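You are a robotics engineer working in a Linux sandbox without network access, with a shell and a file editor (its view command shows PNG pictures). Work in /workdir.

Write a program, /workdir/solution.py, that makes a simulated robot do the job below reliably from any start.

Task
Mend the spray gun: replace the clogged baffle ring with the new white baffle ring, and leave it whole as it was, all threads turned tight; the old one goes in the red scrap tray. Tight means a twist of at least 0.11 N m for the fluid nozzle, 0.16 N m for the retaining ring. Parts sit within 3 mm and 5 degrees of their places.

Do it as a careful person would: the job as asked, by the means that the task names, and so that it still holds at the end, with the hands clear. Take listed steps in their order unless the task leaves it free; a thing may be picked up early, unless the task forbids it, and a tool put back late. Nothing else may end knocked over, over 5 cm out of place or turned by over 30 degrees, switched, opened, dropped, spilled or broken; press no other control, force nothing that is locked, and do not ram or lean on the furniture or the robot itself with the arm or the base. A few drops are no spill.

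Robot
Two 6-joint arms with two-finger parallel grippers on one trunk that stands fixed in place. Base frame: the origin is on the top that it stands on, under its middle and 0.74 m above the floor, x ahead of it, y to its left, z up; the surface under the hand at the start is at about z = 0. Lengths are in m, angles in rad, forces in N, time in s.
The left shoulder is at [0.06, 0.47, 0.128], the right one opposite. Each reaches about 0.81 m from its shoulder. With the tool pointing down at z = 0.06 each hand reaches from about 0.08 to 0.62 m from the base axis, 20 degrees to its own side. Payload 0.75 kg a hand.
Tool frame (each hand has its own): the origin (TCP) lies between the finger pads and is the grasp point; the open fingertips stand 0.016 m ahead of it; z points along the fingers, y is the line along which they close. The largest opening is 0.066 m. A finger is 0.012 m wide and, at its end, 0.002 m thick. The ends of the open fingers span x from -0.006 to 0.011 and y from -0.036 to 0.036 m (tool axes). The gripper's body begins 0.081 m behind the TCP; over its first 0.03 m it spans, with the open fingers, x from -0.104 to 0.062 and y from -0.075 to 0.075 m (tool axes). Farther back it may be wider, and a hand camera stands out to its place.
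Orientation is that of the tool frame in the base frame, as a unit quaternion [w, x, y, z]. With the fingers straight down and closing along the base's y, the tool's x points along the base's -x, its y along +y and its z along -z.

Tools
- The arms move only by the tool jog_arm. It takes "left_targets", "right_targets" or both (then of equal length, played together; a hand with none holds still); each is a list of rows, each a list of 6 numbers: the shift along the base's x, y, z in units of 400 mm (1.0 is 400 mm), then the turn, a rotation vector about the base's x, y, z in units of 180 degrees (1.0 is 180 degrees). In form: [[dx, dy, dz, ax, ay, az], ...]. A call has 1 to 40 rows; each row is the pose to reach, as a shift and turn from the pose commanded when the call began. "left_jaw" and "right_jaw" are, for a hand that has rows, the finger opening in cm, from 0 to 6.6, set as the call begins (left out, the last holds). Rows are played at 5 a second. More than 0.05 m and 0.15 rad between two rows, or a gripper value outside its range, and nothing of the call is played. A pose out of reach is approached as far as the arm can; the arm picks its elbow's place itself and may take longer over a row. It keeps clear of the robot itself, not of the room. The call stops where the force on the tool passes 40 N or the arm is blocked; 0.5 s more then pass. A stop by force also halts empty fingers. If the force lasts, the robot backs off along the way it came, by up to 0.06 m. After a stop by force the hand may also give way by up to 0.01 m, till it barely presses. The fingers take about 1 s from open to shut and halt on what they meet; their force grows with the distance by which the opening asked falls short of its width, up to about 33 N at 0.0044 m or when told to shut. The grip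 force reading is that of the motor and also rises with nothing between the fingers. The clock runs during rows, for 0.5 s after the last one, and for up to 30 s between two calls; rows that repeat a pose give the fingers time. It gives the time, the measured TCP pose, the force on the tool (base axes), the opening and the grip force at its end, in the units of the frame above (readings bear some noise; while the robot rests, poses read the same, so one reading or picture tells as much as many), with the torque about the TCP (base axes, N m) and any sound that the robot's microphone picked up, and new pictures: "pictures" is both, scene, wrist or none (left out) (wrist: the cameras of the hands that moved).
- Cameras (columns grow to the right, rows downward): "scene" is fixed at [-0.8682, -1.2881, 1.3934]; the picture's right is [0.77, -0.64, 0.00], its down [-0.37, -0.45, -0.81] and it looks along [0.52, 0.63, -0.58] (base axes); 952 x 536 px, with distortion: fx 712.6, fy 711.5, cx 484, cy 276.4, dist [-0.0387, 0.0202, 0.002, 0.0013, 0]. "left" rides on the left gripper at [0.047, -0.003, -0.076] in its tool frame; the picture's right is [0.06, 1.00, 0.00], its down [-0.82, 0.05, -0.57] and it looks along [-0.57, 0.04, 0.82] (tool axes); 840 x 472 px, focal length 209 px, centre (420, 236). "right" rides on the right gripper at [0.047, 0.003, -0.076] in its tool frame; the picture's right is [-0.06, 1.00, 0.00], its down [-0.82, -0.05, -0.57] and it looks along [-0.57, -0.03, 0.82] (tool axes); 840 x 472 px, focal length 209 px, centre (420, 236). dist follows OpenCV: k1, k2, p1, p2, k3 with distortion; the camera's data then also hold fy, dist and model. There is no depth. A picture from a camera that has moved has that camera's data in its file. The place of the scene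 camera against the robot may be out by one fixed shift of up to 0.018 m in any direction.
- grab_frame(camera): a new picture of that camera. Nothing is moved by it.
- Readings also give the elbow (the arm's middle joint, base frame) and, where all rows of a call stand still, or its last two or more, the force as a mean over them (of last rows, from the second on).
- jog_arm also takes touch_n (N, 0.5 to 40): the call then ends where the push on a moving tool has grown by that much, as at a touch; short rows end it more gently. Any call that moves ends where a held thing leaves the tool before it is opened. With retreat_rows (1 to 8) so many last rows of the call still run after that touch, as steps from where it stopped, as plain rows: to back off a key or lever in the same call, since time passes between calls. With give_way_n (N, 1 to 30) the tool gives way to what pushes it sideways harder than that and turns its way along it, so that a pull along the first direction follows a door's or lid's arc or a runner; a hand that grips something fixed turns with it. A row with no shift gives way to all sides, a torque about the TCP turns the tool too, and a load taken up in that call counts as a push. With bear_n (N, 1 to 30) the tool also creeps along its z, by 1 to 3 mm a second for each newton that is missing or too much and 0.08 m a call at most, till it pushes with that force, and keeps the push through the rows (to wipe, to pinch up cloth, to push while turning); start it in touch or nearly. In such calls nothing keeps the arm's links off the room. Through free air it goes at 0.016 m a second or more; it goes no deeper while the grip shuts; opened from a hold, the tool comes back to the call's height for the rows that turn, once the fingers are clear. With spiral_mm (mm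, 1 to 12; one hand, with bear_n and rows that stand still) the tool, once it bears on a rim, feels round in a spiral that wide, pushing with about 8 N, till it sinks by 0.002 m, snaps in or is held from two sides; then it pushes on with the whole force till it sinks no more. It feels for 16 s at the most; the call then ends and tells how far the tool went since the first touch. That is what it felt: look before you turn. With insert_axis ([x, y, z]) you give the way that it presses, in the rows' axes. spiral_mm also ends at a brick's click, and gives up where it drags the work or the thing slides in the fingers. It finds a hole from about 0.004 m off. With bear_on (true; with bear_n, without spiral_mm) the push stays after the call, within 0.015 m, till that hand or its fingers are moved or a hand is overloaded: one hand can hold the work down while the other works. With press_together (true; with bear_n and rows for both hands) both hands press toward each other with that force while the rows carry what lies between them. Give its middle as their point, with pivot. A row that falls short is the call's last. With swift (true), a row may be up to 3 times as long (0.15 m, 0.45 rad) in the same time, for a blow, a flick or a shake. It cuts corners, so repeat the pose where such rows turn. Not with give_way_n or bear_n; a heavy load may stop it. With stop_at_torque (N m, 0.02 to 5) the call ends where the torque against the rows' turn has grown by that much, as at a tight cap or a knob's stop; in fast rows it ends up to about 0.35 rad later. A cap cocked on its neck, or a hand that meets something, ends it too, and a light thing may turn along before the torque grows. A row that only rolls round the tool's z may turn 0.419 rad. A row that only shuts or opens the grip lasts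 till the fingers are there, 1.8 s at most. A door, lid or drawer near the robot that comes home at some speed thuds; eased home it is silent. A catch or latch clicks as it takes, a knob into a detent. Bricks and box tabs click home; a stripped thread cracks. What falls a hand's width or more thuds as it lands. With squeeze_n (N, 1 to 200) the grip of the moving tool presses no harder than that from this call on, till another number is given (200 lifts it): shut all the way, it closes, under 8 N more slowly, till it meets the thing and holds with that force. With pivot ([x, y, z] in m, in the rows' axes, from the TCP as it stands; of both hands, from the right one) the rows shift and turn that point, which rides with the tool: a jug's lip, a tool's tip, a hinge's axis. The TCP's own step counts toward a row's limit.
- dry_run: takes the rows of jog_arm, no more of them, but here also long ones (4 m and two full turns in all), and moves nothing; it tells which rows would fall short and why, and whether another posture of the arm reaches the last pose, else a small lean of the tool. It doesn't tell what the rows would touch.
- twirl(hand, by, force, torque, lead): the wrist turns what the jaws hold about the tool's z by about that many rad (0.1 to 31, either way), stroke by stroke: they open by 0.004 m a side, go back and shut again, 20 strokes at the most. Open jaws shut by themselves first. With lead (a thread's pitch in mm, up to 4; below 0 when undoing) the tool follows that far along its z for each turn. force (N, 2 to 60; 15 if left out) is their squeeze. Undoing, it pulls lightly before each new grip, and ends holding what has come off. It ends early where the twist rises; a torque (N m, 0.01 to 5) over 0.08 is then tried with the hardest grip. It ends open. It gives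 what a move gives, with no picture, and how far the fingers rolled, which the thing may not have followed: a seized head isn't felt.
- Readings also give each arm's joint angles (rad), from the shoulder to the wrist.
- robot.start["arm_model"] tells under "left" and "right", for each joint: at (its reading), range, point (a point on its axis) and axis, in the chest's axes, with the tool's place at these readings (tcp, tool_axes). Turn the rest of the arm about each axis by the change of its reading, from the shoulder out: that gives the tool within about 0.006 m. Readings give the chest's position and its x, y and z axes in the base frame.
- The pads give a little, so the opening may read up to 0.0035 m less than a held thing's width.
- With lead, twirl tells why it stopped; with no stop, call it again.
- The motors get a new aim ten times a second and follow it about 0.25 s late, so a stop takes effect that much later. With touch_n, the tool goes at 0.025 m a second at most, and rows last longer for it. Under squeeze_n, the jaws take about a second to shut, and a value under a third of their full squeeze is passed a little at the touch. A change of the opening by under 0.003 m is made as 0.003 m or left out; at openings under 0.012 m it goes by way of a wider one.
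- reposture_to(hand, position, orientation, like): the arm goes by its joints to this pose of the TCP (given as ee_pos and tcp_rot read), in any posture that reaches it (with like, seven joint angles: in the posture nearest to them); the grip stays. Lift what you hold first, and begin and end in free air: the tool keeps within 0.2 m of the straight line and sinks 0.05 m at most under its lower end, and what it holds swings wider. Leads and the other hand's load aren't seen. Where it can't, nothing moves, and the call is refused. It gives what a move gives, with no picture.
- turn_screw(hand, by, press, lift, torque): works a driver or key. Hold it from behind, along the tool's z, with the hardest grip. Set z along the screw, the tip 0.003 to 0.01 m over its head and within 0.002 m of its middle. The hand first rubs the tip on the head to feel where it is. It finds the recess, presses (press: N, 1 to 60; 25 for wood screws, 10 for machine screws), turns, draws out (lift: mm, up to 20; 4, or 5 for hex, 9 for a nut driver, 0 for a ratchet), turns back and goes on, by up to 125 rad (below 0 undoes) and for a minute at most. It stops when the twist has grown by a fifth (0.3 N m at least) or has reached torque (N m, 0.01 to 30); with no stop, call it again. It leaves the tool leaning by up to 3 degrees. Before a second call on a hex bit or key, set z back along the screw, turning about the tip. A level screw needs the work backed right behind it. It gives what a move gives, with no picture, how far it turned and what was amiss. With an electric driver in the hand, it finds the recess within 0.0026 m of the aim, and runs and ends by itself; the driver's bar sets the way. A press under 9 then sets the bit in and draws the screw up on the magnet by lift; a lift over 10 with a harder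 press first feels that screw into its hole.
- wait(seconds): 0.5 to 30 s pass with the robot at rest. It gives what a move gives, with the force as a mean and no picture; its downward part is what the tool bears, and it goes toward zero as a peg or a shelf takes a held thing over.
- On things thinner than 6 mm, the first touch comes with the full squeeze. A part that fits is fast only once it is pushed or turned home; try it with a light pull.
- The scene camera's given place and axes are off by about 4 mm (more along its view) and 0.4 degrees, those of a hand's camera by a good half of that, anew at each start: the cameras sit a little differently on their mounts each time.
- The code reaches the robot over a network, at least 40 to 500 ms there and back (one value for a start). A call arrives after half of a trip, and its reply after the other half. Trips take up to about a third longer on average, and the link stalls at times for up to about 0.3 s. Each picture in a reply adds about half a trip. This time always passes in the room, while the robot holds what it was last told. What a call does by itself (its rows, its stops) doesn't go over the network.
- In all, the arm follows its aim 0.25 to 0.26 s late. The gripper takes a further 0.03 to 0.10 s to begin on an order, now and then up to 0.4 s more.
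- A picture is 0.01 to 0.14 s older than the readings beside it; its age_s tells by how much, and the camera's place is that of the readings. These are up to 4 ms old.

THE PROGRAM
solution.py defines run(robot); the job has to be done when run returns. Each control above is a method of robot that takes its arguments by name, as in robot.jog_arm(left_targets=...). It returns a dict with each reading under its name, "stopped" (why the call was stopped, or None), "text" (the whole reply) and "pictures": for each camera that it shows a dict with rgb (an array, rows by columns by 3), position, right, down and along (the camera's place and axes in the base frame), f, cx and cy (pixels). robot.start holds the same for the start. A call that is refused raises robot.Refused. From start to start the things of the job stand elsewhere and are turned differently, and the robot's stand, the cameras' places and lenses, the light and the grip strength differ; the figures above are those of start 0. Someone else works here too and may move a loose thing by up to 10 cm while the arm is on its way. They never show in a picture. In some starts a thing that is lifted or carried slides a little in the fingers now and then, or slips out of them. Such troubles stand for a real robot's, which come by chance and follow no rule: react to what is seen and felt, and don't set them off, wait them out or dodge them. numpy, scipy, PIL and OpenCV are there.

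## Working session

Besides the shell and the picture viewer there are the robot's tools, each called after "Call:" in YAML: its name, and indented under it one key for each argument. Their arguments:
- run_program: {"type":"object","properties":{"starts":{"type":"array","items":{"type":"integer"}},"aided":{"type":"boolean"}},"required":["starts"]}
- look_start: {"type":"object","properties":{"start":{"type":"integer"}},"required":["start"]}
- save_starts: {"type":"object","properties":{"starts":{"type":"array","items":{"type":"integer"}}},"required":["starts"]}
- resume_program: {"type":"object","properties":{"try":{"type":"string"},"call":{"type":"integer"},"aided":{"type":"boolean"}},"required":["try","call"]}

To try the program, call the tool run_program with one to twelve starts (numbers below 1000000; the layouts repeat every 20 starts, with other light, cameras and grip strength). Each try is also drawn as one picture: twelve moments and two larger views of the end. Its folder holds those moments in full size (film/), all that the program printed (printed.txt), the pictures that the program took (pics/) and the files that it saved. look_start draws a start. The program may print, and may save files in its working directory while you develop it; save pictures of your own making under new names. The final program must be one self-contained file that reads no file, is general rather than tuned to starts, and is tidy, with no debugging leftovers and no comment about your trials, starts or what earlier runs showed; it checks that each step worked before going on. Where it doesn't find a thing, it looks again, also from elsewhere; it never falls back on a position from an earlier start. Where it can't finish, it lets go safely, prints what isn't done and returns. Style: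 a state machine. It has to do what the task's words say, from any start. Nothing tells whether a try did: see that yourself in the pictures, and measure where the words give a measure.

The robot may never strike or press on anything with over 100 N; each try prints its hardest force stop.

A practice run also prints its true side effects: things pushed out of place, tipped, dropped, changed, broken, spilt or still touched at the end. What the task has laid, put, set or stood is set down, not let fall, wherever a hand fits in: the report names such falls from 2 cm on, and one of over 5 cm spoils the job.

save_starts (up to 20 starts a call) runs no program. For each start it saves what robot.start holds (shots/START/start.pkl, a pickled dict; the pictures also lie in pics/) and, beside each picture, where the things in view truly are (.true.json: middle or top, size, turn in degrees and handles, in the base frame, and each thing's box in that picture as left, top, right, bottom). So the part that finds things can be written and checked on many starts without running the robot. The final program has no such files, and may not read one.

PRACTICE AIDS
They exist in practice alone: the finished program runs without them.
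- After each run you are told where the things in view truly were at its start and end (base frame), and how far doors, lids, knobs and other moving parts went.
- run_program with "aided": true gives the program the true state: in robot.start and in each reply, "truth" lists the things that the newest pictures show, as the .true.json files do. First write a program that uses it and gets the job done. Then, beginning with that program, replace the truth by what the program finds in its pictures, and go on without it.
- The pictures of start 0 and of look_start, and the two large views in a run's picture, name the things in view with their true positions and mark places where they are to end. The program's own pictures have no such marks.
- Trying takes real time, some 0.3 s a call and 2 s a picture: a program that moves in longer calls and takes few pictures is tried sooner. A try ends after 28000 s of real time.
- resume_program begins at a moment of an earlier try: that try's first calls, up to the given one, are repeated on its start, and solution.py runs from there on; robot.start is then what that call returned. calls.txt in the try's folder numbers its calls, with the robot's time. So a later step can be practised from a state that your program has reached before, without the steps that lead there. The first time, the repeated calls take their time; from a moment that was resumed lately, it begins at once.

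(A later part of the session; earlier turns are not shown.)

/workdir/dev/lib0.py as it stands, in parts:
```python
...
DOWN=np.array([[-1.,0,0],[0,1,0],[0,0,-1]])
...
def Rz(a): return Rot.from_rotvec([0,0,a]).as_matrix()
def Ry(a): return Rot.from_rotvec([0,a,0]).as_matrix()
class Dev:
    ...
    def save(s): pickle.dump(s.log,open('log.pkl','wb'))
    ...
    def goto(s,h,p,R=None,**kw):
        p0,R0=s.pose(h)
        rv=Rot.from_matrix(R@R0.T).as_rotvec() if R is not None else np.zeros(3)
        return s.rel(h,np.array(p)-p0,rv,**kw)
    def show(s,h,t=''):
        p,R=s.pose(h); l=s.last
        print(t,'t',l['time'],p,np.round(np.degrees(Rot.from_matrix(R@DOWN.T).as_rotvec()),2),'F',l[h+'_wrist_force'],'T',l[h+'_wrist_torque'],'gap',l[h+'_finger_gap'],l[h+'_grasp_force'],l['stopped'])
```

Call:
run_program:
  starts: [0]
  aided: true

```text
start 0: the program ran to its end; ended at 82 s after 70 calls; force stops 0; side effects: none; picture: runs/002_start0/film.png
truly, at the start (base frame, m): spray gun vice middle [0.284, -0.025, 0.083], turned -116.0 degrees; white baffle ring middle [0.305, -0.216, 0.019], turned -106.0 degrees; brass air cap middle [0.266, -0.077, 0.173], turned -116.0 degrees; fluid nozzle middle [0.266, -0.077, 0.167], turned -116.0 degrees; retaining ring middle [0.266, -0.077, 0.149], turned -116.0 degrees; red scrap tray inside top [0.231, 0.232, 0.004], turned -95.0 degrees; gun parts board middle [0.266, -0.282, 0.011], turned -106.0 degrees; spray gun leaflet middle [0.531, -0.085, 0.133], turned -92.0 degrees; red scrap tray middle [0.231, 0.232, 0.014], turned -95.0 degrees
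truly, at the end (base frame, m): spray gun vice middle [0.284, -0.025, 0.083], turned -116.0 degrees; white baffle ring middle [0.305, -0.216, 0.019], turned -106.0 degrees; brass air cap middle [0.266, -0.077, 0.173], turned -116.0 degrees; fluid nozzle middle [0.266, -0.077, 0.167], turned -116.0 degrees; retaining ring middle [0.266, -0.077, 0.149], turned -116.0 degrees; red scrap tray inside top [0.231, 0.232, 0.004], turned -95.0 degrees; gun parts board middle [0.266, -0.282, 0.011], turned -106.0 degrees; spray gun leaflet middle [0.531, -0.085, 0.133], turned -92.0 degrees; red scrap tray middle [0.231, 0.232, 0.014], turned -95.0 degrees
[0.22, -0.22, 0.0] gap 0.066 0.1 None
dz t 57.9 [ 0.2645 -0.0768  0.2226] [-1.03  2.75 -0.34] F [-0.5, 0.2, -5.5] T [0.22, -0.19, -0.01] gap 0.066 0.0 None
dz t 58.8 [ 0.2642 -0.077   0.2228] [-1.03  2.75 -0.34] F [0.6, 2.4, -5.2] T [0.22, -0.18, -0.06] gap 0.066 0.1 None
dz t 59.7 [ 0.2642 -0.0771  0.224 ] [-1.03  2.75 -0.34] F [0.7, 4.6, -3.3] T [0.22, -0.16, -0.05] gap 0.066 0.1 None
dz t 60.6 [ 0.2641 -0.0778  0.2252] [-1.15  2.86 -0.34] F [0.1, -0.6, -5.4] T [0.2, -0.22, -0.05] gap 0.066 0.1 None
dz t 61.5 [ 0.2639 -0.0776  0.2261] [-1.15  2.75 -0.34] F [-2.0, -0.4, -6.6] T [0.25, -0.2, -0.02] gap 0.066 0.0 None
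-dz t 62.4 [ 0.264  -0.0775  0.2268] [-1.15  2.75 -0.34] F [1.7, 2.5, -3.0] T [-0.01, -0.08, -0.03] gap 0.066 0.0 None
-dz t 63.3 [ 0.264  -0.0775  0.227 ] [-1.03  2.75 -0.34] F [3.0, 4.6, 0.1] T [-0.24, 0.04, 0.0] gap 0.066 0.0 None
-dz t 64.2 [ 0.2642 -0.0771  0.2272] [-0.92  2.75 -0.34] F [3.9, 7.9, 1.6] T [-0.26, 0.08, 0.04] gap 0.066 0.1 None
-dz t 65.1 [ 0.2647 -0.0768  0.2265] [-0.8   2.64 -0.34] F [7.3, 14.8, 5.3] T [-0.25, 0.11, -0.03] gap 0.066 0.0 None
-dz t 66.0 [ 0.2647 -0.0768  0.2265] [-0.69  2.64 -0.34] F [5.8, 11.7, 4.5] T [-0.27, 0.12, -0.04] gap 0.066 0.0 None
-dz t 67.0 [ 0.2651 -0.0762  0.2253] [-0.57  2.64 -0.34] F [5.9, 12.1, 5.4] T [-0.26, 0.1, -0.01] gap 0.066 0.2 None
-dz t 67.9 [ 0.2649 -0.0767  0.2235] [-0.8   2.75 -0.34] F [7.9, 14.1, 5.7] T [-0.3, 0.07, 0.01] gap 0.066 0.0 None
-dz t 68.8 [ 0.265  -0.0766  0.2233] [-0.69  2.64 -0.34] F [6.8, 13.5, 5.2] T [-0.24, 0.12, 0.0] gap 0.066 0.1 None
jaw t 69.9 [ 0.2649 -0.0767  0.2233] [-0.69  2.75 -0.34] F [6.8, 12.6, 4.4] T [-0.05, -0.08, -0.05] gap 0.0499 0.2 None
jaw t 71.1 [ 0.2647 -0.0767  0.2233] [-0.69  2.75 -0.34] F [3.1, 5.2, 0.7] T [0.12, -0.14, -0.05] gap 0.04 0.1 None
jaw t 72.3 [ 0.2652 -0.0771  0.2234] [-0.8   2.64 -0.34] F [1.7, 2.5, -1.4] T [0.32, -0.02, 0.02] gap 0.0299 0.1 None
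jaw t 73.5 [ 0.265  -0.0771  0.2236] [-0.69  2.64 -0.34] F [2.2, 4.0, -0.5] T [0.08, -0.18, -0.04] gap 0.02 0.1 None
jaw t 74.8 [ 0.2649 -0.0771  0.2237] [-0.69  2.64 -0.34] F [4.3, 7.8, 2.7] T [-0.21, -0.02, 0.02] gap 0.0099 0.0 None
jaw t 76.0 [ 0.2648 -0.0771  0.2237] [-0.69  2.75 -0.34] F [4.8, 9.1, 3.5] T [-0.17, -0.04, -0.03] gap 0.0 26.4 None
jaw t 77.8 [ 0.2647 -0.0775  0.2234] [-0.8   2.52 -0.34] F [3.4, 5.5, 1.0] T [0.08, 0.04, -0.01] gap 0.0655 0.1 None
 t 81.7 [ 0.2289 -0.1286  0.1995] [ 15.86 -30.99  50.1 ] F [4.1, 9.3, 2.5] T [-0.1, 0.16, -0.07] gap 0.0655 0.0 None
```

```bash
cd /workdir; ls runs/002_start0 runs/002_start0/*/; cut -c1-260 runs/002_start0/printed.txt | head -90; head -20 runs/002_start0/calls.txt
```

```text
runs/002_start0:
calls.txt
film
film.png
log.pkl
pics
printed.txt
solution.py

runs/002_start0/film/:
00_0s.png
01_5s.png
02_17s.png
03_25s.png
04_31s.png
05_41s.png
06_47s.png
07_58s.png
08_63s.png
09_69s.png
10_82s.png
11_82s.png

runs/002_start0/pics/:
000_left.json
000_left.png
000_right.json
000_right.png
000_scene.json
000_scene.png
003_right.json
003_right.png
006_right.json
006_right.png
008_right.json
008_right.png
009_right.json
009_right.png
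011_right.json
011_right.png
012_right.json
012_right.png
014_right.json
014_right.png
015_right.json
015_right.png
016_right.json
016_right.png
074_right.json
074_right.png
075_right.json
075_right.png
076_right.json
076_right.png
077_right.json
077_right.png
078_right.json
078_right.png
080_right.json
080_right.png
081_right.json
081_right.png
083_right.json
083_right.png
083_scene.json
083_scene.png
[{'name': 'spray gun vice', 'centre': [0.284, -0.025, 0.083], 'size': [0.19, 0.114, 0.165], 'yaw': -116.0, 'tilt': 0, 'foot_top_z': [0.0, 0.165]}, {'name': 'white baffle ring', 'centre': [0.305, -0.216, 0.019], 'size': [0.033, 0.033, 0.009], 'yaw': -106.0, 'ti
 t 2.6 [0.2505 0.3504 0.3055] [ 0.11  0.46 -0.23] F [6.3, -3.6, 4.5] T [-0.09, -0.26, 0.07] gap 0.066 0.0 None
time: 2.6
left_ee_pos: [0.2505, 0.3504, 0.3055]
left_tcp_rot: [-0.004, 0.002, 1.0, 0.001]
left_wrist_force: [6.3, -3.6, 4.5]
left_wrist_torque: [-0.09, -0.26, 0.07]
left_finger_gap: 0.066
left_grasp_force: 0.0
left_joint angles: [0.559, -0.403, 0.0, 1.712, 0.002, 1.841, 0.555]
left_elbow: [0.006, 0.5041, 0.427]
right_ee_pos: [0.3049, -0.1781, 0.3045]
right_tcp_rot: [-0.004, -0.003, 1.0, -0.006]
right_wrist_force: [0.3, 0.6, 0.4]
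right_wrist_torque: [0.0, -0.02, -0.02]
right_finger_gap: 0.066
right_grasp_force: 0.1
right_joint angles: [0.873, 0.127, 0.0, 1.154, 0.0, 1.878, 0.867]
right_elbow: [0.122, -0.396, 0.4179]
left joints allow a turn about the tool's z of: [3.491, -2.443]
chest position: [-0.0001, 0.0001, 0.128]
chest axes: [[1.0, 0.0, 0.0], [0.0, 1.0, 0.0], [0.0, 0.0, 1.0]]
 t 4.2 [ 0.2667 -0.0776  0.3002] [-0.23  0.    0.34] F [-6.7, -13.7, -9.8] T [0.24, -0.02, 0.06] gap 0.066 0.0 None
 t 5.0 [ 0.2675 -0.0755  0.2988] [ 0.11 -0.11 -0.23] F [4.6, 9.0, 8.5] T [-0.29, 0.08, 0.01] gap 0.066 0.2 None
 t 6.2 [ 0.2665 -0.0766  0.2436] [-0.92  0.34 -0.23] F [7.9, 16.1, 5.6] T [-0.22, 0.01, 0.0] gap 0.066 0.0 None
 t 7.1 [ 0.2656 -0.0775  0.2484] [-0.23  0.11 -0.11] F [6.6, 12.7, 4.9] T [-0.21, 0.19, 0.01] gap 0.066 0.1 None
 t 8.1 [ 0.2658 -0.0771  0.221 ] [-0.11  0.   -0.11] F [8.5, 15.7, 4.2] T [-0.2, 0.03, -0.01] gap 0.066 0.1 None
 t 9.1 [ 0.2656 -0.0775  0.22  ] [ 0.11 -0.11  0.23] F [7.3, 15.5, 5.4] T [-0.27, 0.04, -0.02] gap 0.066 0.0 None
time: 9.1
left_ee_pos: [0.2496, 0.3512, 0.3051]
left_tcp_rot: [-0.004, 0.003, 1.0, 0.002]
left_wrist_force: [4.0, -3.5, 3.0]
left_wrist_torque: [-0.02, -0.1, 0.06]
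left_finger_gap: 0.066
left_grasp_force: 0.0
left_joint angles: [0.559, -0.407, 0.0, 1.716, 0.002, 1.843, 0.553]
left_elbow: [0.006, 0.5041, 0.427]
right_ee_pos: [0.2656, -0.0775, 0.22]
right_tcp_rot: [0.001, -0.002, 1.0, 0.001]
right_wrist_force: [7.3, 15.5, 5.4]
right_wrist_torque: [-0.27, 0.04, -0.02]
right_finger_gap: 0.066
right_grasp_force: 0.0
right_joint angles: [1.089, 0.293, 0.0, 1.204, 0.0, 1.641, 1.084]
right_elbow: [0.1269, -0.3428, 0.3982]
right joints allow a turn about the tool's z of: [1.92, -4.014]
chest position: [-0.0001, 0.0001, 0.128]
chest axes: [[1.0, 0.0, 0.0], [0.0, 1.0, 0.0], [0.0, 0.0, 1.0]]
[{'name': 'spray gun vice', 'centre': [0.284, -0.025, 0.083], 'size': [0.19, 0.114, 0.165], 'yaw': -116.0, 'tilt': 0, 'foot_top_z': [0.0, 0.165]}, {'name': 'white baffle ring', 'centre': [0.305, -0.216, 0.019], 'size': [0.033, 0.033, 0.009], 'yaw': -106.0, 'ti
 t 11.3 [ 0.2627 -0.0777  0.2242] [ 1.18  1.18 44.92] F [-3.9, -7.2, -4.9] T [0.12, -0.18, -0.03] gap 0.066 0.1 None
 t 13.6 [ 0.2645 -0.0779  0.224 ] [ 1.4   0.51 90.08] F [-5.9, -10.4, -5.1] T [0.19, 0.02, -0.01] gap 0.066 0.2 None
 t 17.2 [ 0.2685 -0.0775  0.2195] [-1.49 -0.23  0.23] F [-6.1, -13.1, -6.0] T [0.27, -0.09, 0.04] gap 0.066 0.0 None
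 t 19.4 [ 0.2678 -0.0755  0.2158] [ -1.06  -0.82 -45.18] F [0.5, 1.5, -2.1] T [0.33, -0.05, 0.04] gap 0.066 0.1 None
 t 21.6 [ 0.2659 -0.076   0.2156] [ -0.51  -1.53 -89.67] F [5.4, 10.4, -0.5] T [0.29, -0.04, 0.05] gap 0.066 0.1 None
 t 25.2 [ 0.2629 -0.0791  0.2276] [-0.23  2.29 -0.46] F [-6.2, -10.6, -6.8] T [0.27, -0.07, 0.03] gap 0.066 0.1 None
dx t 26.2 [ 0.263  -0.079   0.2281] [-0.34  2.29 -0.34] F [-6.6, -12.1, -6.7] T [0.3, -0.09, -0.02] gap 0.066 0.1 None
dx t 27.1 [ 0.2642 -0.0786  0.2281] [-0.34  2.29 -0.34] F [-6.1, -12.4, -6.2] T [0.29, -0.08, -0.04] gap 0.066 0.1 None
dx t 28.0 [ 0.2643 -0.0785  0.2282] [-0.23  2.29 -0.34] F [-6.9, -11.4, -6.8] T [0.29, -0.11, -0.04] gap 0.066 0.0 None
dx t 28.9 [ 0.2656 -0.0792  0.2285] [-0.23  2.29 -0.34] F [-4.2, -7.0, -4.1] T [0.1, 0.0, -0.04] gap 0.066 0.1 None
dx t 29.8 [ 0.2667 -0.0787  0.2282] [-0.34  2.29 -0.34] F [-6.9, -12.0, -7.5] T [0.27, -0.1, -0.02] gap 0.066 0.0 None
dx t 30.7 [ 0.2672 -0.0789  0.2284] [-0.34  2.29 -0.34] F [-6.7, -11.8, -7.5] T [0.32, -0.11, -0.04] gap 0.066 0.0 None
dx t 31.6 [ 0.2683 -0.0786  0.2279] [-0.34  2.29 -0.34] F [-6.2, -11.1, -5.2] T [0.22, -0.05, -0.01] gap 0.066 0.0 None
dx t 32.5 [ 0.2699 -0.0783  0.2279] [-0.34  2.29 -0.34] F [-7.5, -12.0, -5.8] T [0.29, -0.1, -0.07] gap 0.066 0.1 None
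-dx t 33.4 [ 0.2703 -0.0783  0.228 ] [-0.23  2.29 -0.34] F [-5.6, -7.4, -4.6] T [0.2, -0.05, -0.06] gap 0.066 0.2 None
-dx t 34.3 [ 0.2703 -0.0783  0.228 ] [-0.23  2.29 -0.34] F [-5.5, -9.0, -3.5] T [0.23, -0.07, 0.03] gap 0.066 0.1 None
-dx t 35.2 [ 0.2703 -0.0782  0.2281] [-0.23  2.29 -0.34] F [-2.4, -3.0, -1.2] T [0.12, -0.04, 0.03] gap 0.066 0.1 None
-dx t 36.1 [ 0.2697 -0.0778  0.228 ] [-0.23  2.29 -0.34] F [1.7, 2.9, 3.3] T [0.01, 0.08, 0.02] gap 0.066 0.1 None
-dx t 37.0 [ 0.2688 -0.0774  0.228 ] [-0.34  2.29 -0.34] F [3.7, 5.8, 4.1] T [0.07, -0.02, 0.03] gap 0.066 0.0 None
-dx t 37.9 [ 0.2681 -0.0769  0.2277] [-0.34  2.29 -0.34] F [3.4, 6.6, 3.5] T [0.04, -0.01, 0.0] gap 0.066 0.0 None
-dx t 38.8 [ 0.2678 -0.0769  0.2275] [-0.34  2.29 -0.34] F [4.7, 9.9, 4.5] T [-0.03, 0.04, 0.04] gap 0.066 0.0 None
-dx t 39.7 [ 0.2667 -0.0766  0.2276] [-0.34  2.29 -0.34] F [5.0, 8.7, 4.1] T [-0.07, 0.09, 0.03] gap 0.066 0.2 None
dy t 40.6 [ 0.2655 -0.0768  0.2258] [-0.57  2.41 -0.34] F [3.4, 5.4, 2.8] T [-0.22, 0.09, 0.01] gap 0.066 0.0 None
dy t 41.5 [ 0.2655 -0.0761  0.226 ] [-0.34  2.41 -0.34] F [1.6, 2.0, 1.0] T [-0.23, 0.0, 0.0] gap 0.066 0.0 None
dy t 42.4 [ 0.2655 -0.0761  0.226 ] [-0.34  2.41 -0.34] F [0.4, 1.6, 0.8] T [-0.21, -0.02, 0.01] gap 0.066 0.0 None
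dy t 43.3 [ 0.2654 -0.076   0.226 ] [-0.34  2.41 -0.34] F [-4.1, -8.4, -4.3] T [-0.03, -0.09, -0.01] gap 0.066 0.1 None
dy t 44.2 [ 0.266  -0.0752  0.2273] [-0.11  2.18 -0.34] F [-6.0, -11.5, -6.5] T [0.16, -0.18, 0.0] gap 0.066 0.1 None
dy t 45.1 [ 0.2659 -0.0743  0.2285] [ 0.    2.18 -0.46] F [-6.0, -13.1, -6.2] T [0.21, -0.25, -0.03] gap 0.066 0.1 None
dy t 46.0 [ 0.2654 -0.0738  0.2284] [ 0.    2.18 -0.46] F [-5.6, -9.7, -4.7] T [-0.02, -0.08, 0.04] gap 0.066 0.1 None
dy t 46.9 [ 0.2651 -0.0723  0.2288] [ 0.    2.18 -0.46] F [-5.9, -12.5, -7.2] T [0.23, -0.2, 0.03] gap 0.066 0.0 None
-dy t 47.8 [ 0.2651 -0.0722  0.2288] [ 0.    2.18 -0.46] F [1.8, 1.9, 3.0] T [-0.2, 0.06, -0.01] gap 0.066 0.0 None
-dy t 48.7 [ 0.2653 -0.0726  0.2275] [-0.11  2.29 -0.46] F [3.5, 7.2, 4.9] T [-0.28, 0.03, -0.02] gap 0.066 0.1 None
-dy t 49.6 [ 0.2653 -0.0727  0.2273] [-0.23  2.29 -0.34] F [3.5, 7.1, 5.5] T [-0.29, 0.04, 0.01] gap 0.066 0.0 None
-dy t 50.5 [ 0.2653 -0.0727  0.2272] [-0.23  2.29 -0.34] F [3.4, 7.8, 5.2] T [-0.17, 0.03, -0.02] gap 0.066 0.1 None
-dy t 51.4 [ 0.2646 -0.0734  0.2243] [-0.46  2.41 -0.34] F [5.9, 10.7, 6.6] T [-0.25, 0.1, -0.01] gap 0.066 0.0 None
-dy t 52.3 [ 0.2646 -0.0743  0.2222] [-0.69  2.64 -0.34] F [6.2, 12.5, 4.3] T [-0.28, 0.12, -0.01] gap 0.066 0.0 None
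-dy t 53.2 [ 0.2645 -0.0751  0.2212] [-0.8   2.75 -0.34] F [6.9, 14.6, 5.2] T [-0.27, 0.09, -0.03] gap 0.066 0.1 None
-dy t 54.1 [ 0.2647 -0.0754  0.2212] [-0.92  2.75 -0.34] F [8.2, 14.7, 5.1] T [-0.17, 0.03, -0.01] gap 0.066 0.1 None
dz t 55.0 [ 0.2649 -0.0756  0.2213] [-0.8   2.75 -0.34] F [5.4, 11.2, 2.2] T [0.1, -0.12, -0.02] gap 0.066 0.1 None
dz t 55.9 [ 0.2648 -0.0759  0.2216] [-0.92  2.75 -0.34] F [2.7, 6.3, -1.6] T [0.23, -0.21, -0.01] gap 0.066 0.0 None
dz t 56.8 [ 0.2645 -0.0768  0.2222] [-1.03  2.75 -0.34] F [0.0, 0.1, -7.0] T [0.22, -0.22, 0.0] gap 0.066 0.1 None
1 2.6 s jog_arm
2 4.2 s jog_arm
3 5.0 s jog_arm
4 6.2 s jog_arm
5 7.1 s jog_arm
6 8.1 s jog_arm
7 9.1 s jog_arm
8 11.3 s jog_arm
9 13.6 s jog_arm
10 17.2 s jog_arm
11 19.4 s jog_arm
12 21.6 s jog_arm
13 25.2 s jog_arm
14 26.2 s jog_arm
15 27.1 s jog_arm
16 28.0 s jog_arm
17 28.9 s jog_arm
18 29.8 s jog_arm
19 30.7 s jog_arm
20 31.6 s jog_arm
```

View /workdir/runs/002_start0/film.png

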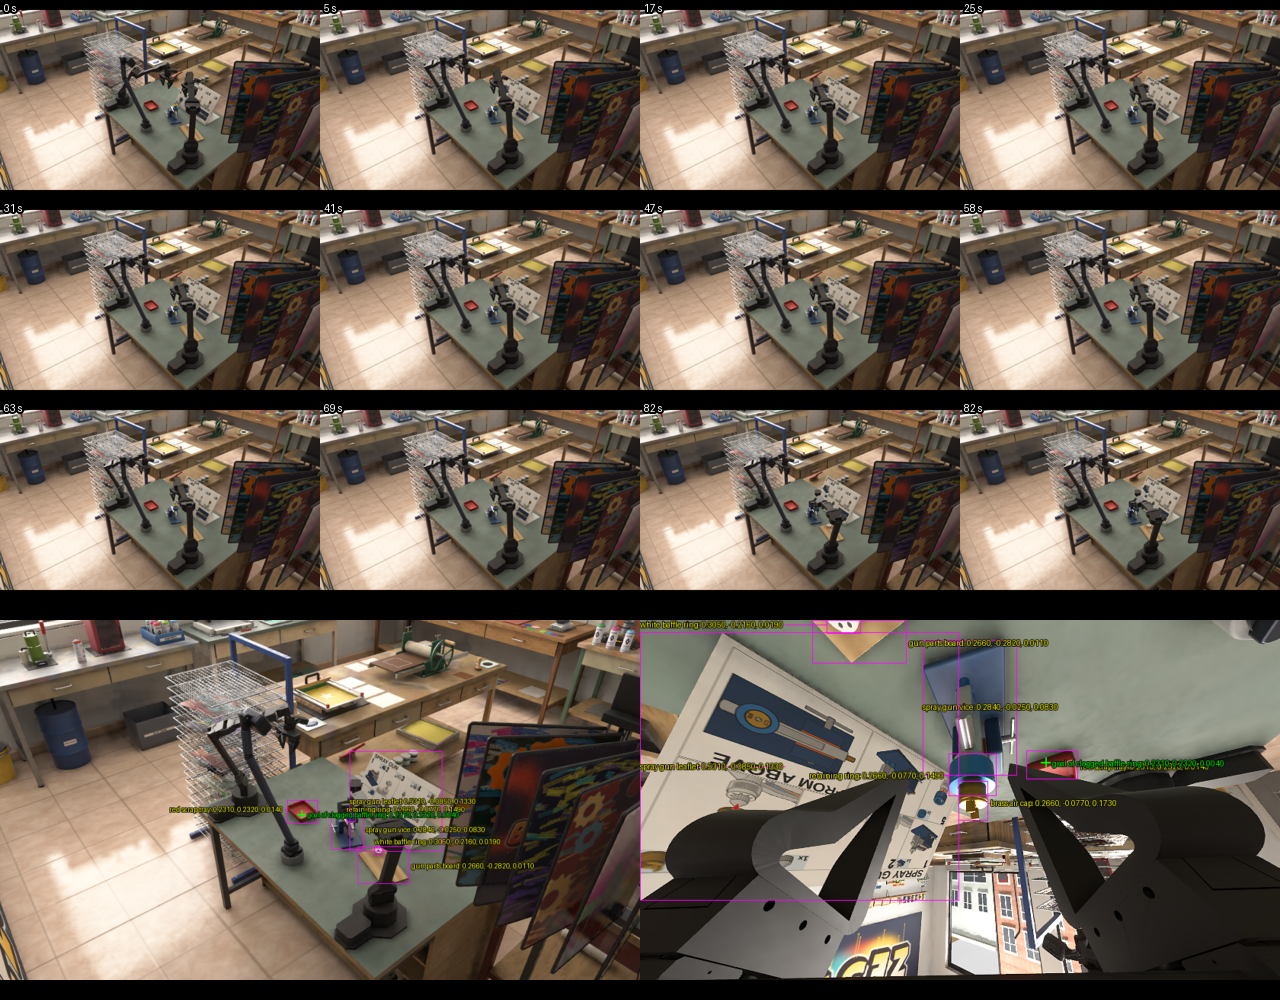

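```bash
cd /workdir; cat > dev/mont.py <<'E'
import sys
from PIL import Image, ImageDraw
def mont(files,out,crop=None,k=1,cols=3,labels=None):
    ims=[]
    for i,f in enumerate(files):
        im=Image.open(f).convert('RGB') if isinstance(f,str) else Image.fromarray(f)
        if crop: im=im.crop(crop)
        im=im.resize((int(im.size[0]*k),int(im.size[1]*k)),Image.BICUBIC)
        ImageDraw.Draw(im).text((3,3),str(labels[i]) if labels else (f.split('/')[-1] if isinstance(f,str) else str(i)),fill=(255,255,0))
        ims.append(im)
    w=max(i.size[0] for i in ims);h=max(i.size[1] for i in ims)
    W=Image.new('RGB',(w*min(cols,len(ims)),h*((len(ims)+cols-1)//cols)))
    for i,im in enumerate(ims): W.paste(im,(w*(i%cols),h*(i//cols)))
    W.save(out)
E
python3 -c "
import sys; sys.path.insert(0,'dev')
from mont import *
p='runs/002_start0/pics/%03d_right.png'
mont([p%i for i in [8,11,15,77,80,83]],'v/a.png',(300,40,540,320),2.2,3)
"
```

```text
(no output)
```

View /workdir/v/a.png

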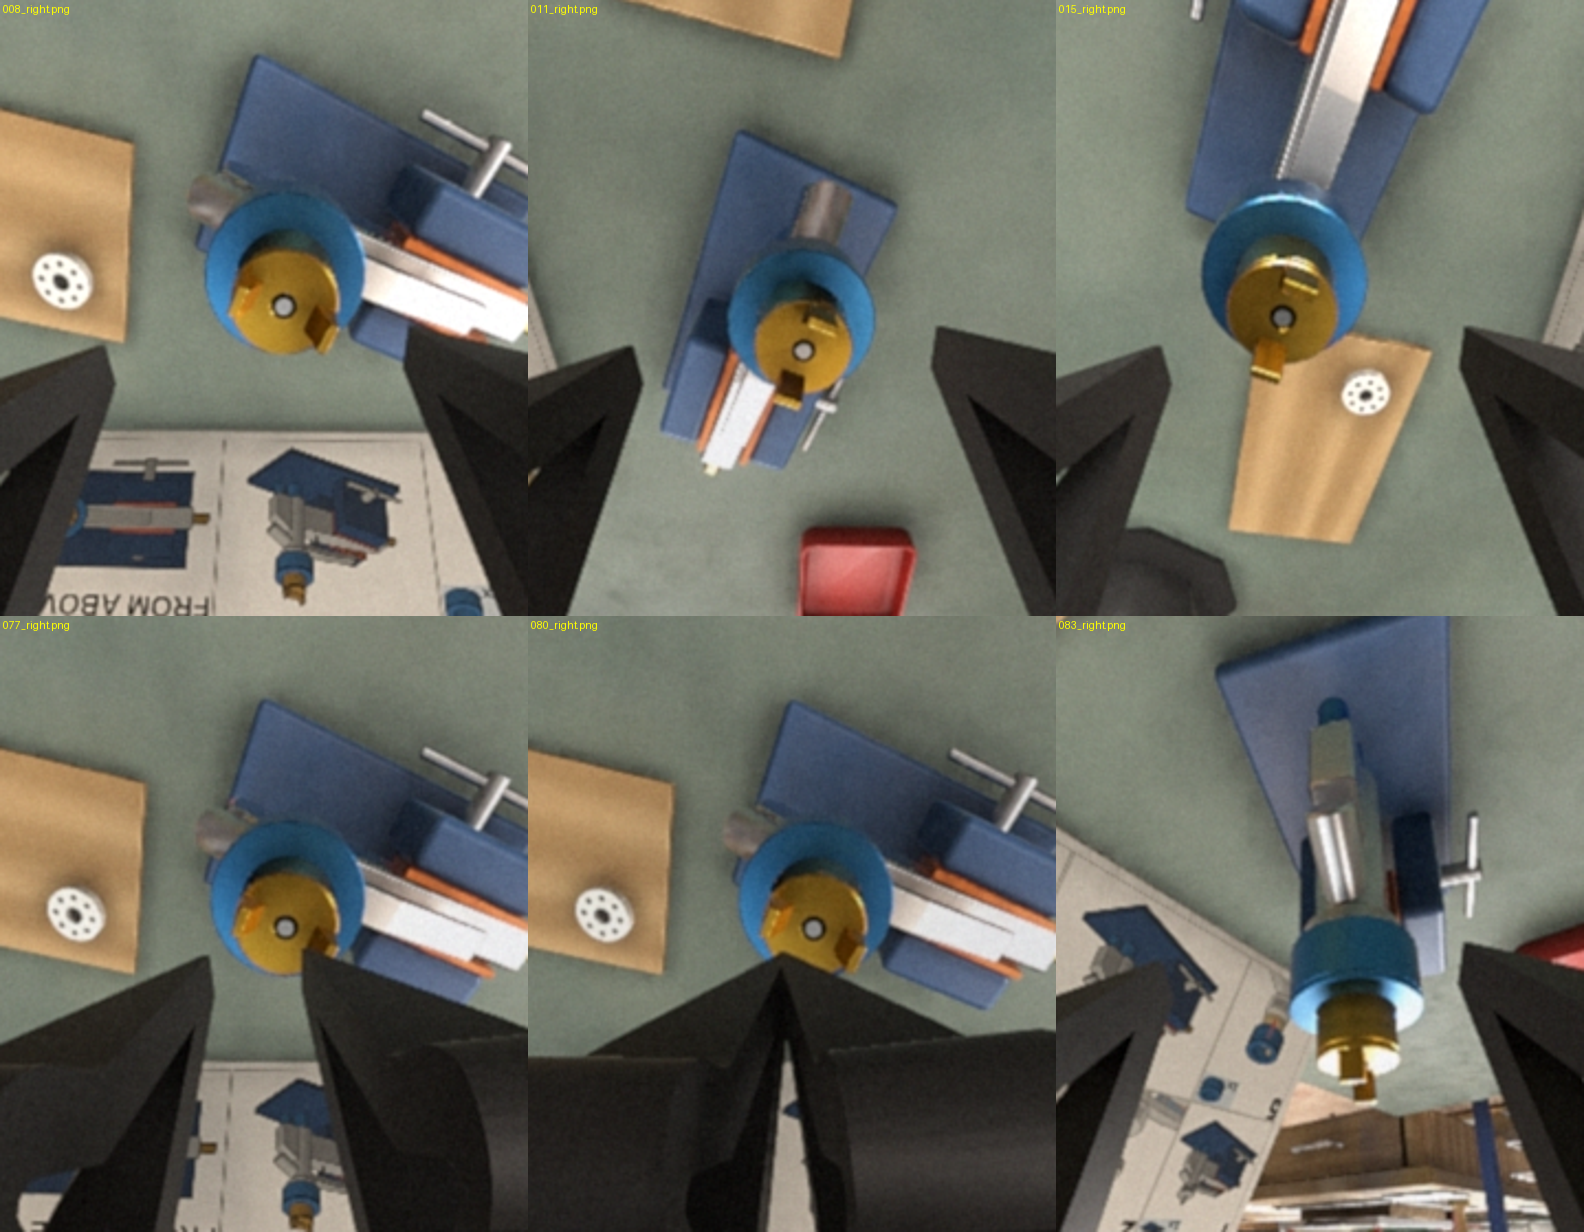

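```bash
cd /workdir; cat > dev/e2.py <<'E'
def run(robot):
    d=Dev(robot)
    tr={t['name']:t for t in robot.start['truth']}
    g=np.array(tr['retaining ring']['centre']); w=np.array(tr['white baffle ring']['centre'])
    d.goto('left',[0.25,0.40,0.3])
    h='right'
    def view(p,yaw,pitch=0,tag='v'):
        R=Rz(np.radians(yaw))@Ry(np.radians(pitch))@DOWN
        d.goto(h,p,R); d.goto(h,p,R,pictures='wrist',tag=tag); d.show(h,tag)
    for z in [0.3,0.25,0.21]:
        view([g[0],g[1],z],0)
    for a in [30,60,90,120,150,180,90,0,-30,-60,-90,0]:
        view([g[0],g[1],0.215],a)
    for a in [0,60,120]:
        u=np.array([np.cos(np.radians(a)),np.sin(np.radians(a)),0])
        view(g*[1,1,0]-0.04*u+[0,0,0.23],a,-10,'side')
    view([g[0]-0.02,g[1]-0.08,0.23],60,0,'side')
    view([g[0]-0.02,g[1]-0.07,0.17],70,-20,'side')
    view([g[0]-0.02,g[1]-0.10,0.12],70,-20,'side')
    view([g[0]-0.02,g[1]-0.13,0.22],60,0,'side')
    for z in [0.2,0.12,0.06,0.045]:
        view([w[0],w[1],z],30,0,'board')
    for a in [90,0,-45]:
        view([w[0],w[1],0.05],a,0,'board')
    view([w[0],w[1]-0.1,0.06],0,0,'board')
    view([w[0],w[1]-0.1,0.25],0,0,'board')
    d.save()
E
cat dev/lib0.py dev/e2.py > solution.py; python3 - <<'E'
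import pickle
for s in range(20):
    d=pickle.load(open(f'/workdir/shots/{s}/start.pkl','rb'))
    print(s,[(c,p['rgb'].shape[:2],p['f'],p['cx'],'dist' in p) for c,p in d['pictures'].items()])
E
```

```text
0 [('scene', (536, 952), 712.6, 484.0, True), ('right', (472, 840), 208.9, 420.0, False), ('left', (472, 840), 208.9, 420.0, False)]
1 [('scene', (536, 952), 712.6, 484.0, True), ('right', (472, 840), 208.9, 420.0, False), ('left', (472, 840), 208.9, 420.0, False)]
2 [('scene', (536, 952), 712.6, 484.0, True), ('right', (472, 840), 208.9, 420.0, False), ('left', (472, 840), 208.9, 420.0, False)]
3 [('scene', (536, 952), 712.6, 484.0, True), ('right', (472, 840), 208.9, 420.0, False), ('left', (472, 840), 208.9, 420.0, False)]
4 [('scene', (536, 952), 712.6, 484.0, True), ('right', (472, 840), 208.9, 420.0, False), ('left', (472, 840), 208.9, 420.0, False)]
5 [('scene', (536, 952), 712.6, 484.0, True), ('right', (472, 840), 208.9, 420.0, False), ('left', (472, 840), 208.9, 420.0, False)]
6 [('scene', (536, 952), 712.6, 484.0, True), ('right', (472, 840), 208.9, 420.0, False), ('left', (472, 840), 208.9, 420.0, False)]
7 [('scene', (536, 952), 654.1, 484.0, True), ('right', (472, 840), 208.9, 420.0, False), ('left', (472, 840), 208.9, 420.0, False)]
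8 [('scene', (536, 952), 712.6, 484.0, True), ('right', (472, 840), 208.9, 420.0, False), ('left', (472, 840), 208.9, 420.0, False)]
9 [('scene', (536, 952), 712.6, 484.0, True), ('right', (472, 840), 208.9, 420.0, False), ('left', (472, 840), 208.9, 420.0, False)]
10 [('scene', (536, 952), 712.6, 484.0, True), ('right', (472, 840), 208.9, 420.0, False), ('left', (472, 840), 208.9, 420.0, False)]
11 [('scene', (536, 952), 712.6, 484.0, True), ('right', (472, 840), 208.9, 420.0, False), ('left', (472, 840), 208.9, 420.0, False)]
12 [('scene', (536, 952), 712.6, 484.0, True), ('right', (472, 840), 208.9, 420.0, False), ('left', (472, 840), 208.9, 420.0, False)]
13 [('scene', (536, 952), 712.6, 484.0, True), ('right', (472, 840), 208.9, 420.0, False), ('left', (472, 840), 208.9, 420.0, False)]
14 [('scene', (536, 952), 712.6, 484.0, True), ('right', (472, 840), 208.9, 420.0, False), ('left', (472, 840), 208.9, 420.0, False)]
15 [('scene', (536, 952), 712.6, 484.0, True), ('right', (472, 840), 208.9, 420.0, False), ('left', (472, 840), 208.9, 420.0, False)]
16 [('scene', (536, 952), 712.6, 484.0, True), ('right', (472, 840), 208.9, 420.0, False), ('left', (472, 840), 208.9, 420.0, False)]
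17 [('scene', (536, 952), 712.6, 484.0, True), ('right', (472, 840), 208.9, 420.0, False), ('left', (472, 840), 208.9, 420.0, False)]
18 [('scene', (536, 952), 712.6, 484.0, True), ('right', (472, 840), 208.9, 420.0, False), ('left', (472, 840), 208.9, 420.0, False)]
19 [('scene', (536, 952), 712.6, 484.0, True), ('right', (472, 840), 208.9, 420.0, False), ('left', (472, 840), 208.9, 420.0, False)]
```

Call:
run_program:
  starts: [9]
  aided: true

```text
start 9: the program ran to its end; ended at 84 s after 63 calls; force stops 0; side effects: none; picture: runs/003_start9/film.png
truly, at the start (base frame, m): spray gun vice middle [0.196, 0.033, 0.083], turned -83.0 degrees; white baffle ring middle [0.27, -0.223, 0.019], turned -99.0 degrees; brass air cap middle [0.21, -0.021, 0.173], turned -83.0 degrees; fluid nozzle middle [0.21, -0.021, 0.167], turned -83.0 degrees; retaining ring middle [0.21, -0.021, 0.149], turned -83.0 degrees; red scrap tray inside top [0.232, 0.271, 0.004], turned -106.0 degrees; spray gun leaflet middle [0.496, -0.059, 0.133], turned -97.0 degrees; gun parts board middle [0.238, -0.293, 0.011], turned -99.0 degrees; red scrap tray middle [0.232, 0.271, 0.014], turned -106.0 degrees
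truly, at the end (base frame, m): spray gun vice middle [0.196, 0.033, 0.083], turned -83.0 degrees; white baffle ring middle [0.27, -0.223, 0.019], turned -99.0 degrees; brass air cap middle [0.21, -0.021, 0.173], turned -83.0 degrees; fluid nozzle middle [0.21, -0.021, 0.167], turned -83.0 degrees; retaining ring middle [0.21, -0.021, 0.149], turned -83.0 degrees; red scrap tray inside top [0.232, 0.271, 0.004], turned -106.0 degrees; gun parts board middle [0.238, -0.293, 0.011], turned -99.0 degrees; red scrap tray middle [0.232, 0.271, 0.014], turned -106.0 degrees; spray gun leaflet middle [0.496, -0.059, 0.133], turned -97.0 degrees
191  0.2128] [-0.46 -0.23 -0.11] F [4.7, 14.3, 4.9] T [-0.22, -0.01, 0.03] gap 0.0661 0.1 None
v t 33.6 [ 0.2087 -0.0211  0.2149] [ -0.12  -0.12 -29.91] F [2.8, 9.2, 0.5] T [0.18, -0.15, -0.02] gap 0.0661 0.0 None
v t 36.0 [ 0.2089 -0.0208  0.2157] [  0.12   0.   -60.26] F [0.3, -1.6, -2.5] T [-0.25, 0.01, -0.02] gap 0.0661 0.2 None
v t 38.3 [ 0.2084 -0.0214  0.2163] [ -0.    -0.13 -90.  ] F [-2.8, -10.7, -6.3] T [0.17, -0.16, -0.02] gap 0.0661 0.0 None
v t 42.6 [ 0.2121 -0.0196  0.214 ] [-0.34  0.46  0.34] F [4.5, 10.8, 5.5] T [-0.17, 0.14, 0.0] gap 0.0661 0.0 None
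side t 44.3 [ 0.1716 -0.0216  0.2293] [  0.   -10.33  -0.23] F [2.4, 14.7, 4.2] T [0.01, 0.03, -0.01] gap 0.0661 0.0 None
side t 47.5 [ 0.1899 -0.0556  0.2304] [ 5.29 -8.65 60.18] F [4.6, 14.0, 5.8] T [-0.2, 0.18, 0.0] gap 0.0661 0.0 None
side t 50.8 [ 0.2298 -0.0568  0.2298] [ 10.55  -5.69 119.93] F [-6.0, -11.4, -5.6] T [-0.02, 0.12, 0.01] gap 0.0661 0.2 None
side t 53.9 [ 0.1887 -0.1026  0.23  ] [-0.36 -0.36 60.16] F [4.8, 12.9, 5.8] T [-0.26, 0.01, 0.03] gap 0.0661 0.1 None
side t 56.1 [ 0.1909 -0.0914  0.1712] [ 12.75 -18.03  69.16] F [3.4, 7.5, 3.0] T [-0.2, 0.16, -0.01] gap 0.0661 0.1 None
side t 57.8 [ 0.1906 -0.122   0.1193] [ 12.26 -17.28  69.25] F [3.3, 8.9, -0.8] T [-0.11, -0.07, 0.05] gap 0.0661 0.0 None
side t 60.0 [ 0.1897 -0.1511  0.2211] [-0.36  0.36 59.75] F [-4.2, -9.0, -4.8] T [0.17, -0.19, 0.04] gap 0.0661 0.0 None
board t 62.4 [ 0.2698 -0.2228  0.2005] [ 0.23 -0.12 29.91] F [7.0, 8.1, 3.8] T [-0.23, 0.1, 0.02] gap 0.0661 0.0 None
board t 64.3 [ 0.2704 -0.2237  0.12  ] [ 0.23  0.   29.8 ] F [0.9, 1.1, 5.3] T [-0.21, 0.13, -0.05] gap 0.0661 0.0 None
board t 66.3 [ 0.2691 -0.2235  0.059 ] [-0.23 -0.12 30.13] F [0.0, -0.3, 2.7] T [-0.06, -0.01, 0.02] gap 0.0661 0.1 None
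board t 67.8 [ 0.2682 -0.2231  0.0436] [-0.12  0.23 29.91] F [1.3, 2.1, 3.6] T [-0.23, 0.16, 0.06] gap 0.0661 0.1 None
board t 71.0 [ 0.2683 -0.2244  0.0463] [ 0.13  0.76 90.16] F [0.1, -0.7, -5.6] T [-0.01, 0.11, -0.02] gap 0.0661 0.1 None
board t 75.1 [ 0.2727 -0.219   0.0527] [-0.23 -0.46  0.  ] F [2.7, 3.1, 2.7] T [-0.23, 0.09, 0.03] gap 0.0661 0.0 None
board t 77.9 [ 0.2673 -0.2245  0.0467] [ -0.71   0.12 -44.92] F [3.3, 4.6, -4.3] T [-0.05, -0.07, 0.05] gap 0.0661 0.0 None
board t 80.9 [ 0.2689 -0.3244  0.06  ] [0.11 0.46 0.  ] F [7.3, 5.2, 0.0] T [-0.05, 0.24, -0.09] gap 0.0661 0.1 None
board t 83.6 [ 0.27   -0.3218  0.2504] [-0.46 -0.34  0.11] F [1.4, 0.6, -6.3] T [0.2, -0.16, 0.06] gap 0.0661 0.1 None
```

```bash
ls /workdir/runs
```

```text
002_start0
003_start9
```

```bash
cd /workdir; python3 -c "
import sys,pickle; sys.path.insert(0,'dev')
from mont import *
L=[d for d in pickle.load(open('runs/003_start9/log.pkl','rb')) if d['tag']!='start' and d['pictures']]
print(len(L))
idx=[2,5,8,13,19,20]
mont([L[i]['pictures']['right']['rgb'] for i in idx],'v/a.png',None,1,2,idx)
idx=[2,5,13,17,19,20]
mont([L[i]['pictures']['right']['rgb'] for i in idx],'v/b.png',(310,20,530,290),2.6,3,idx)
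"
```

```text
31
```

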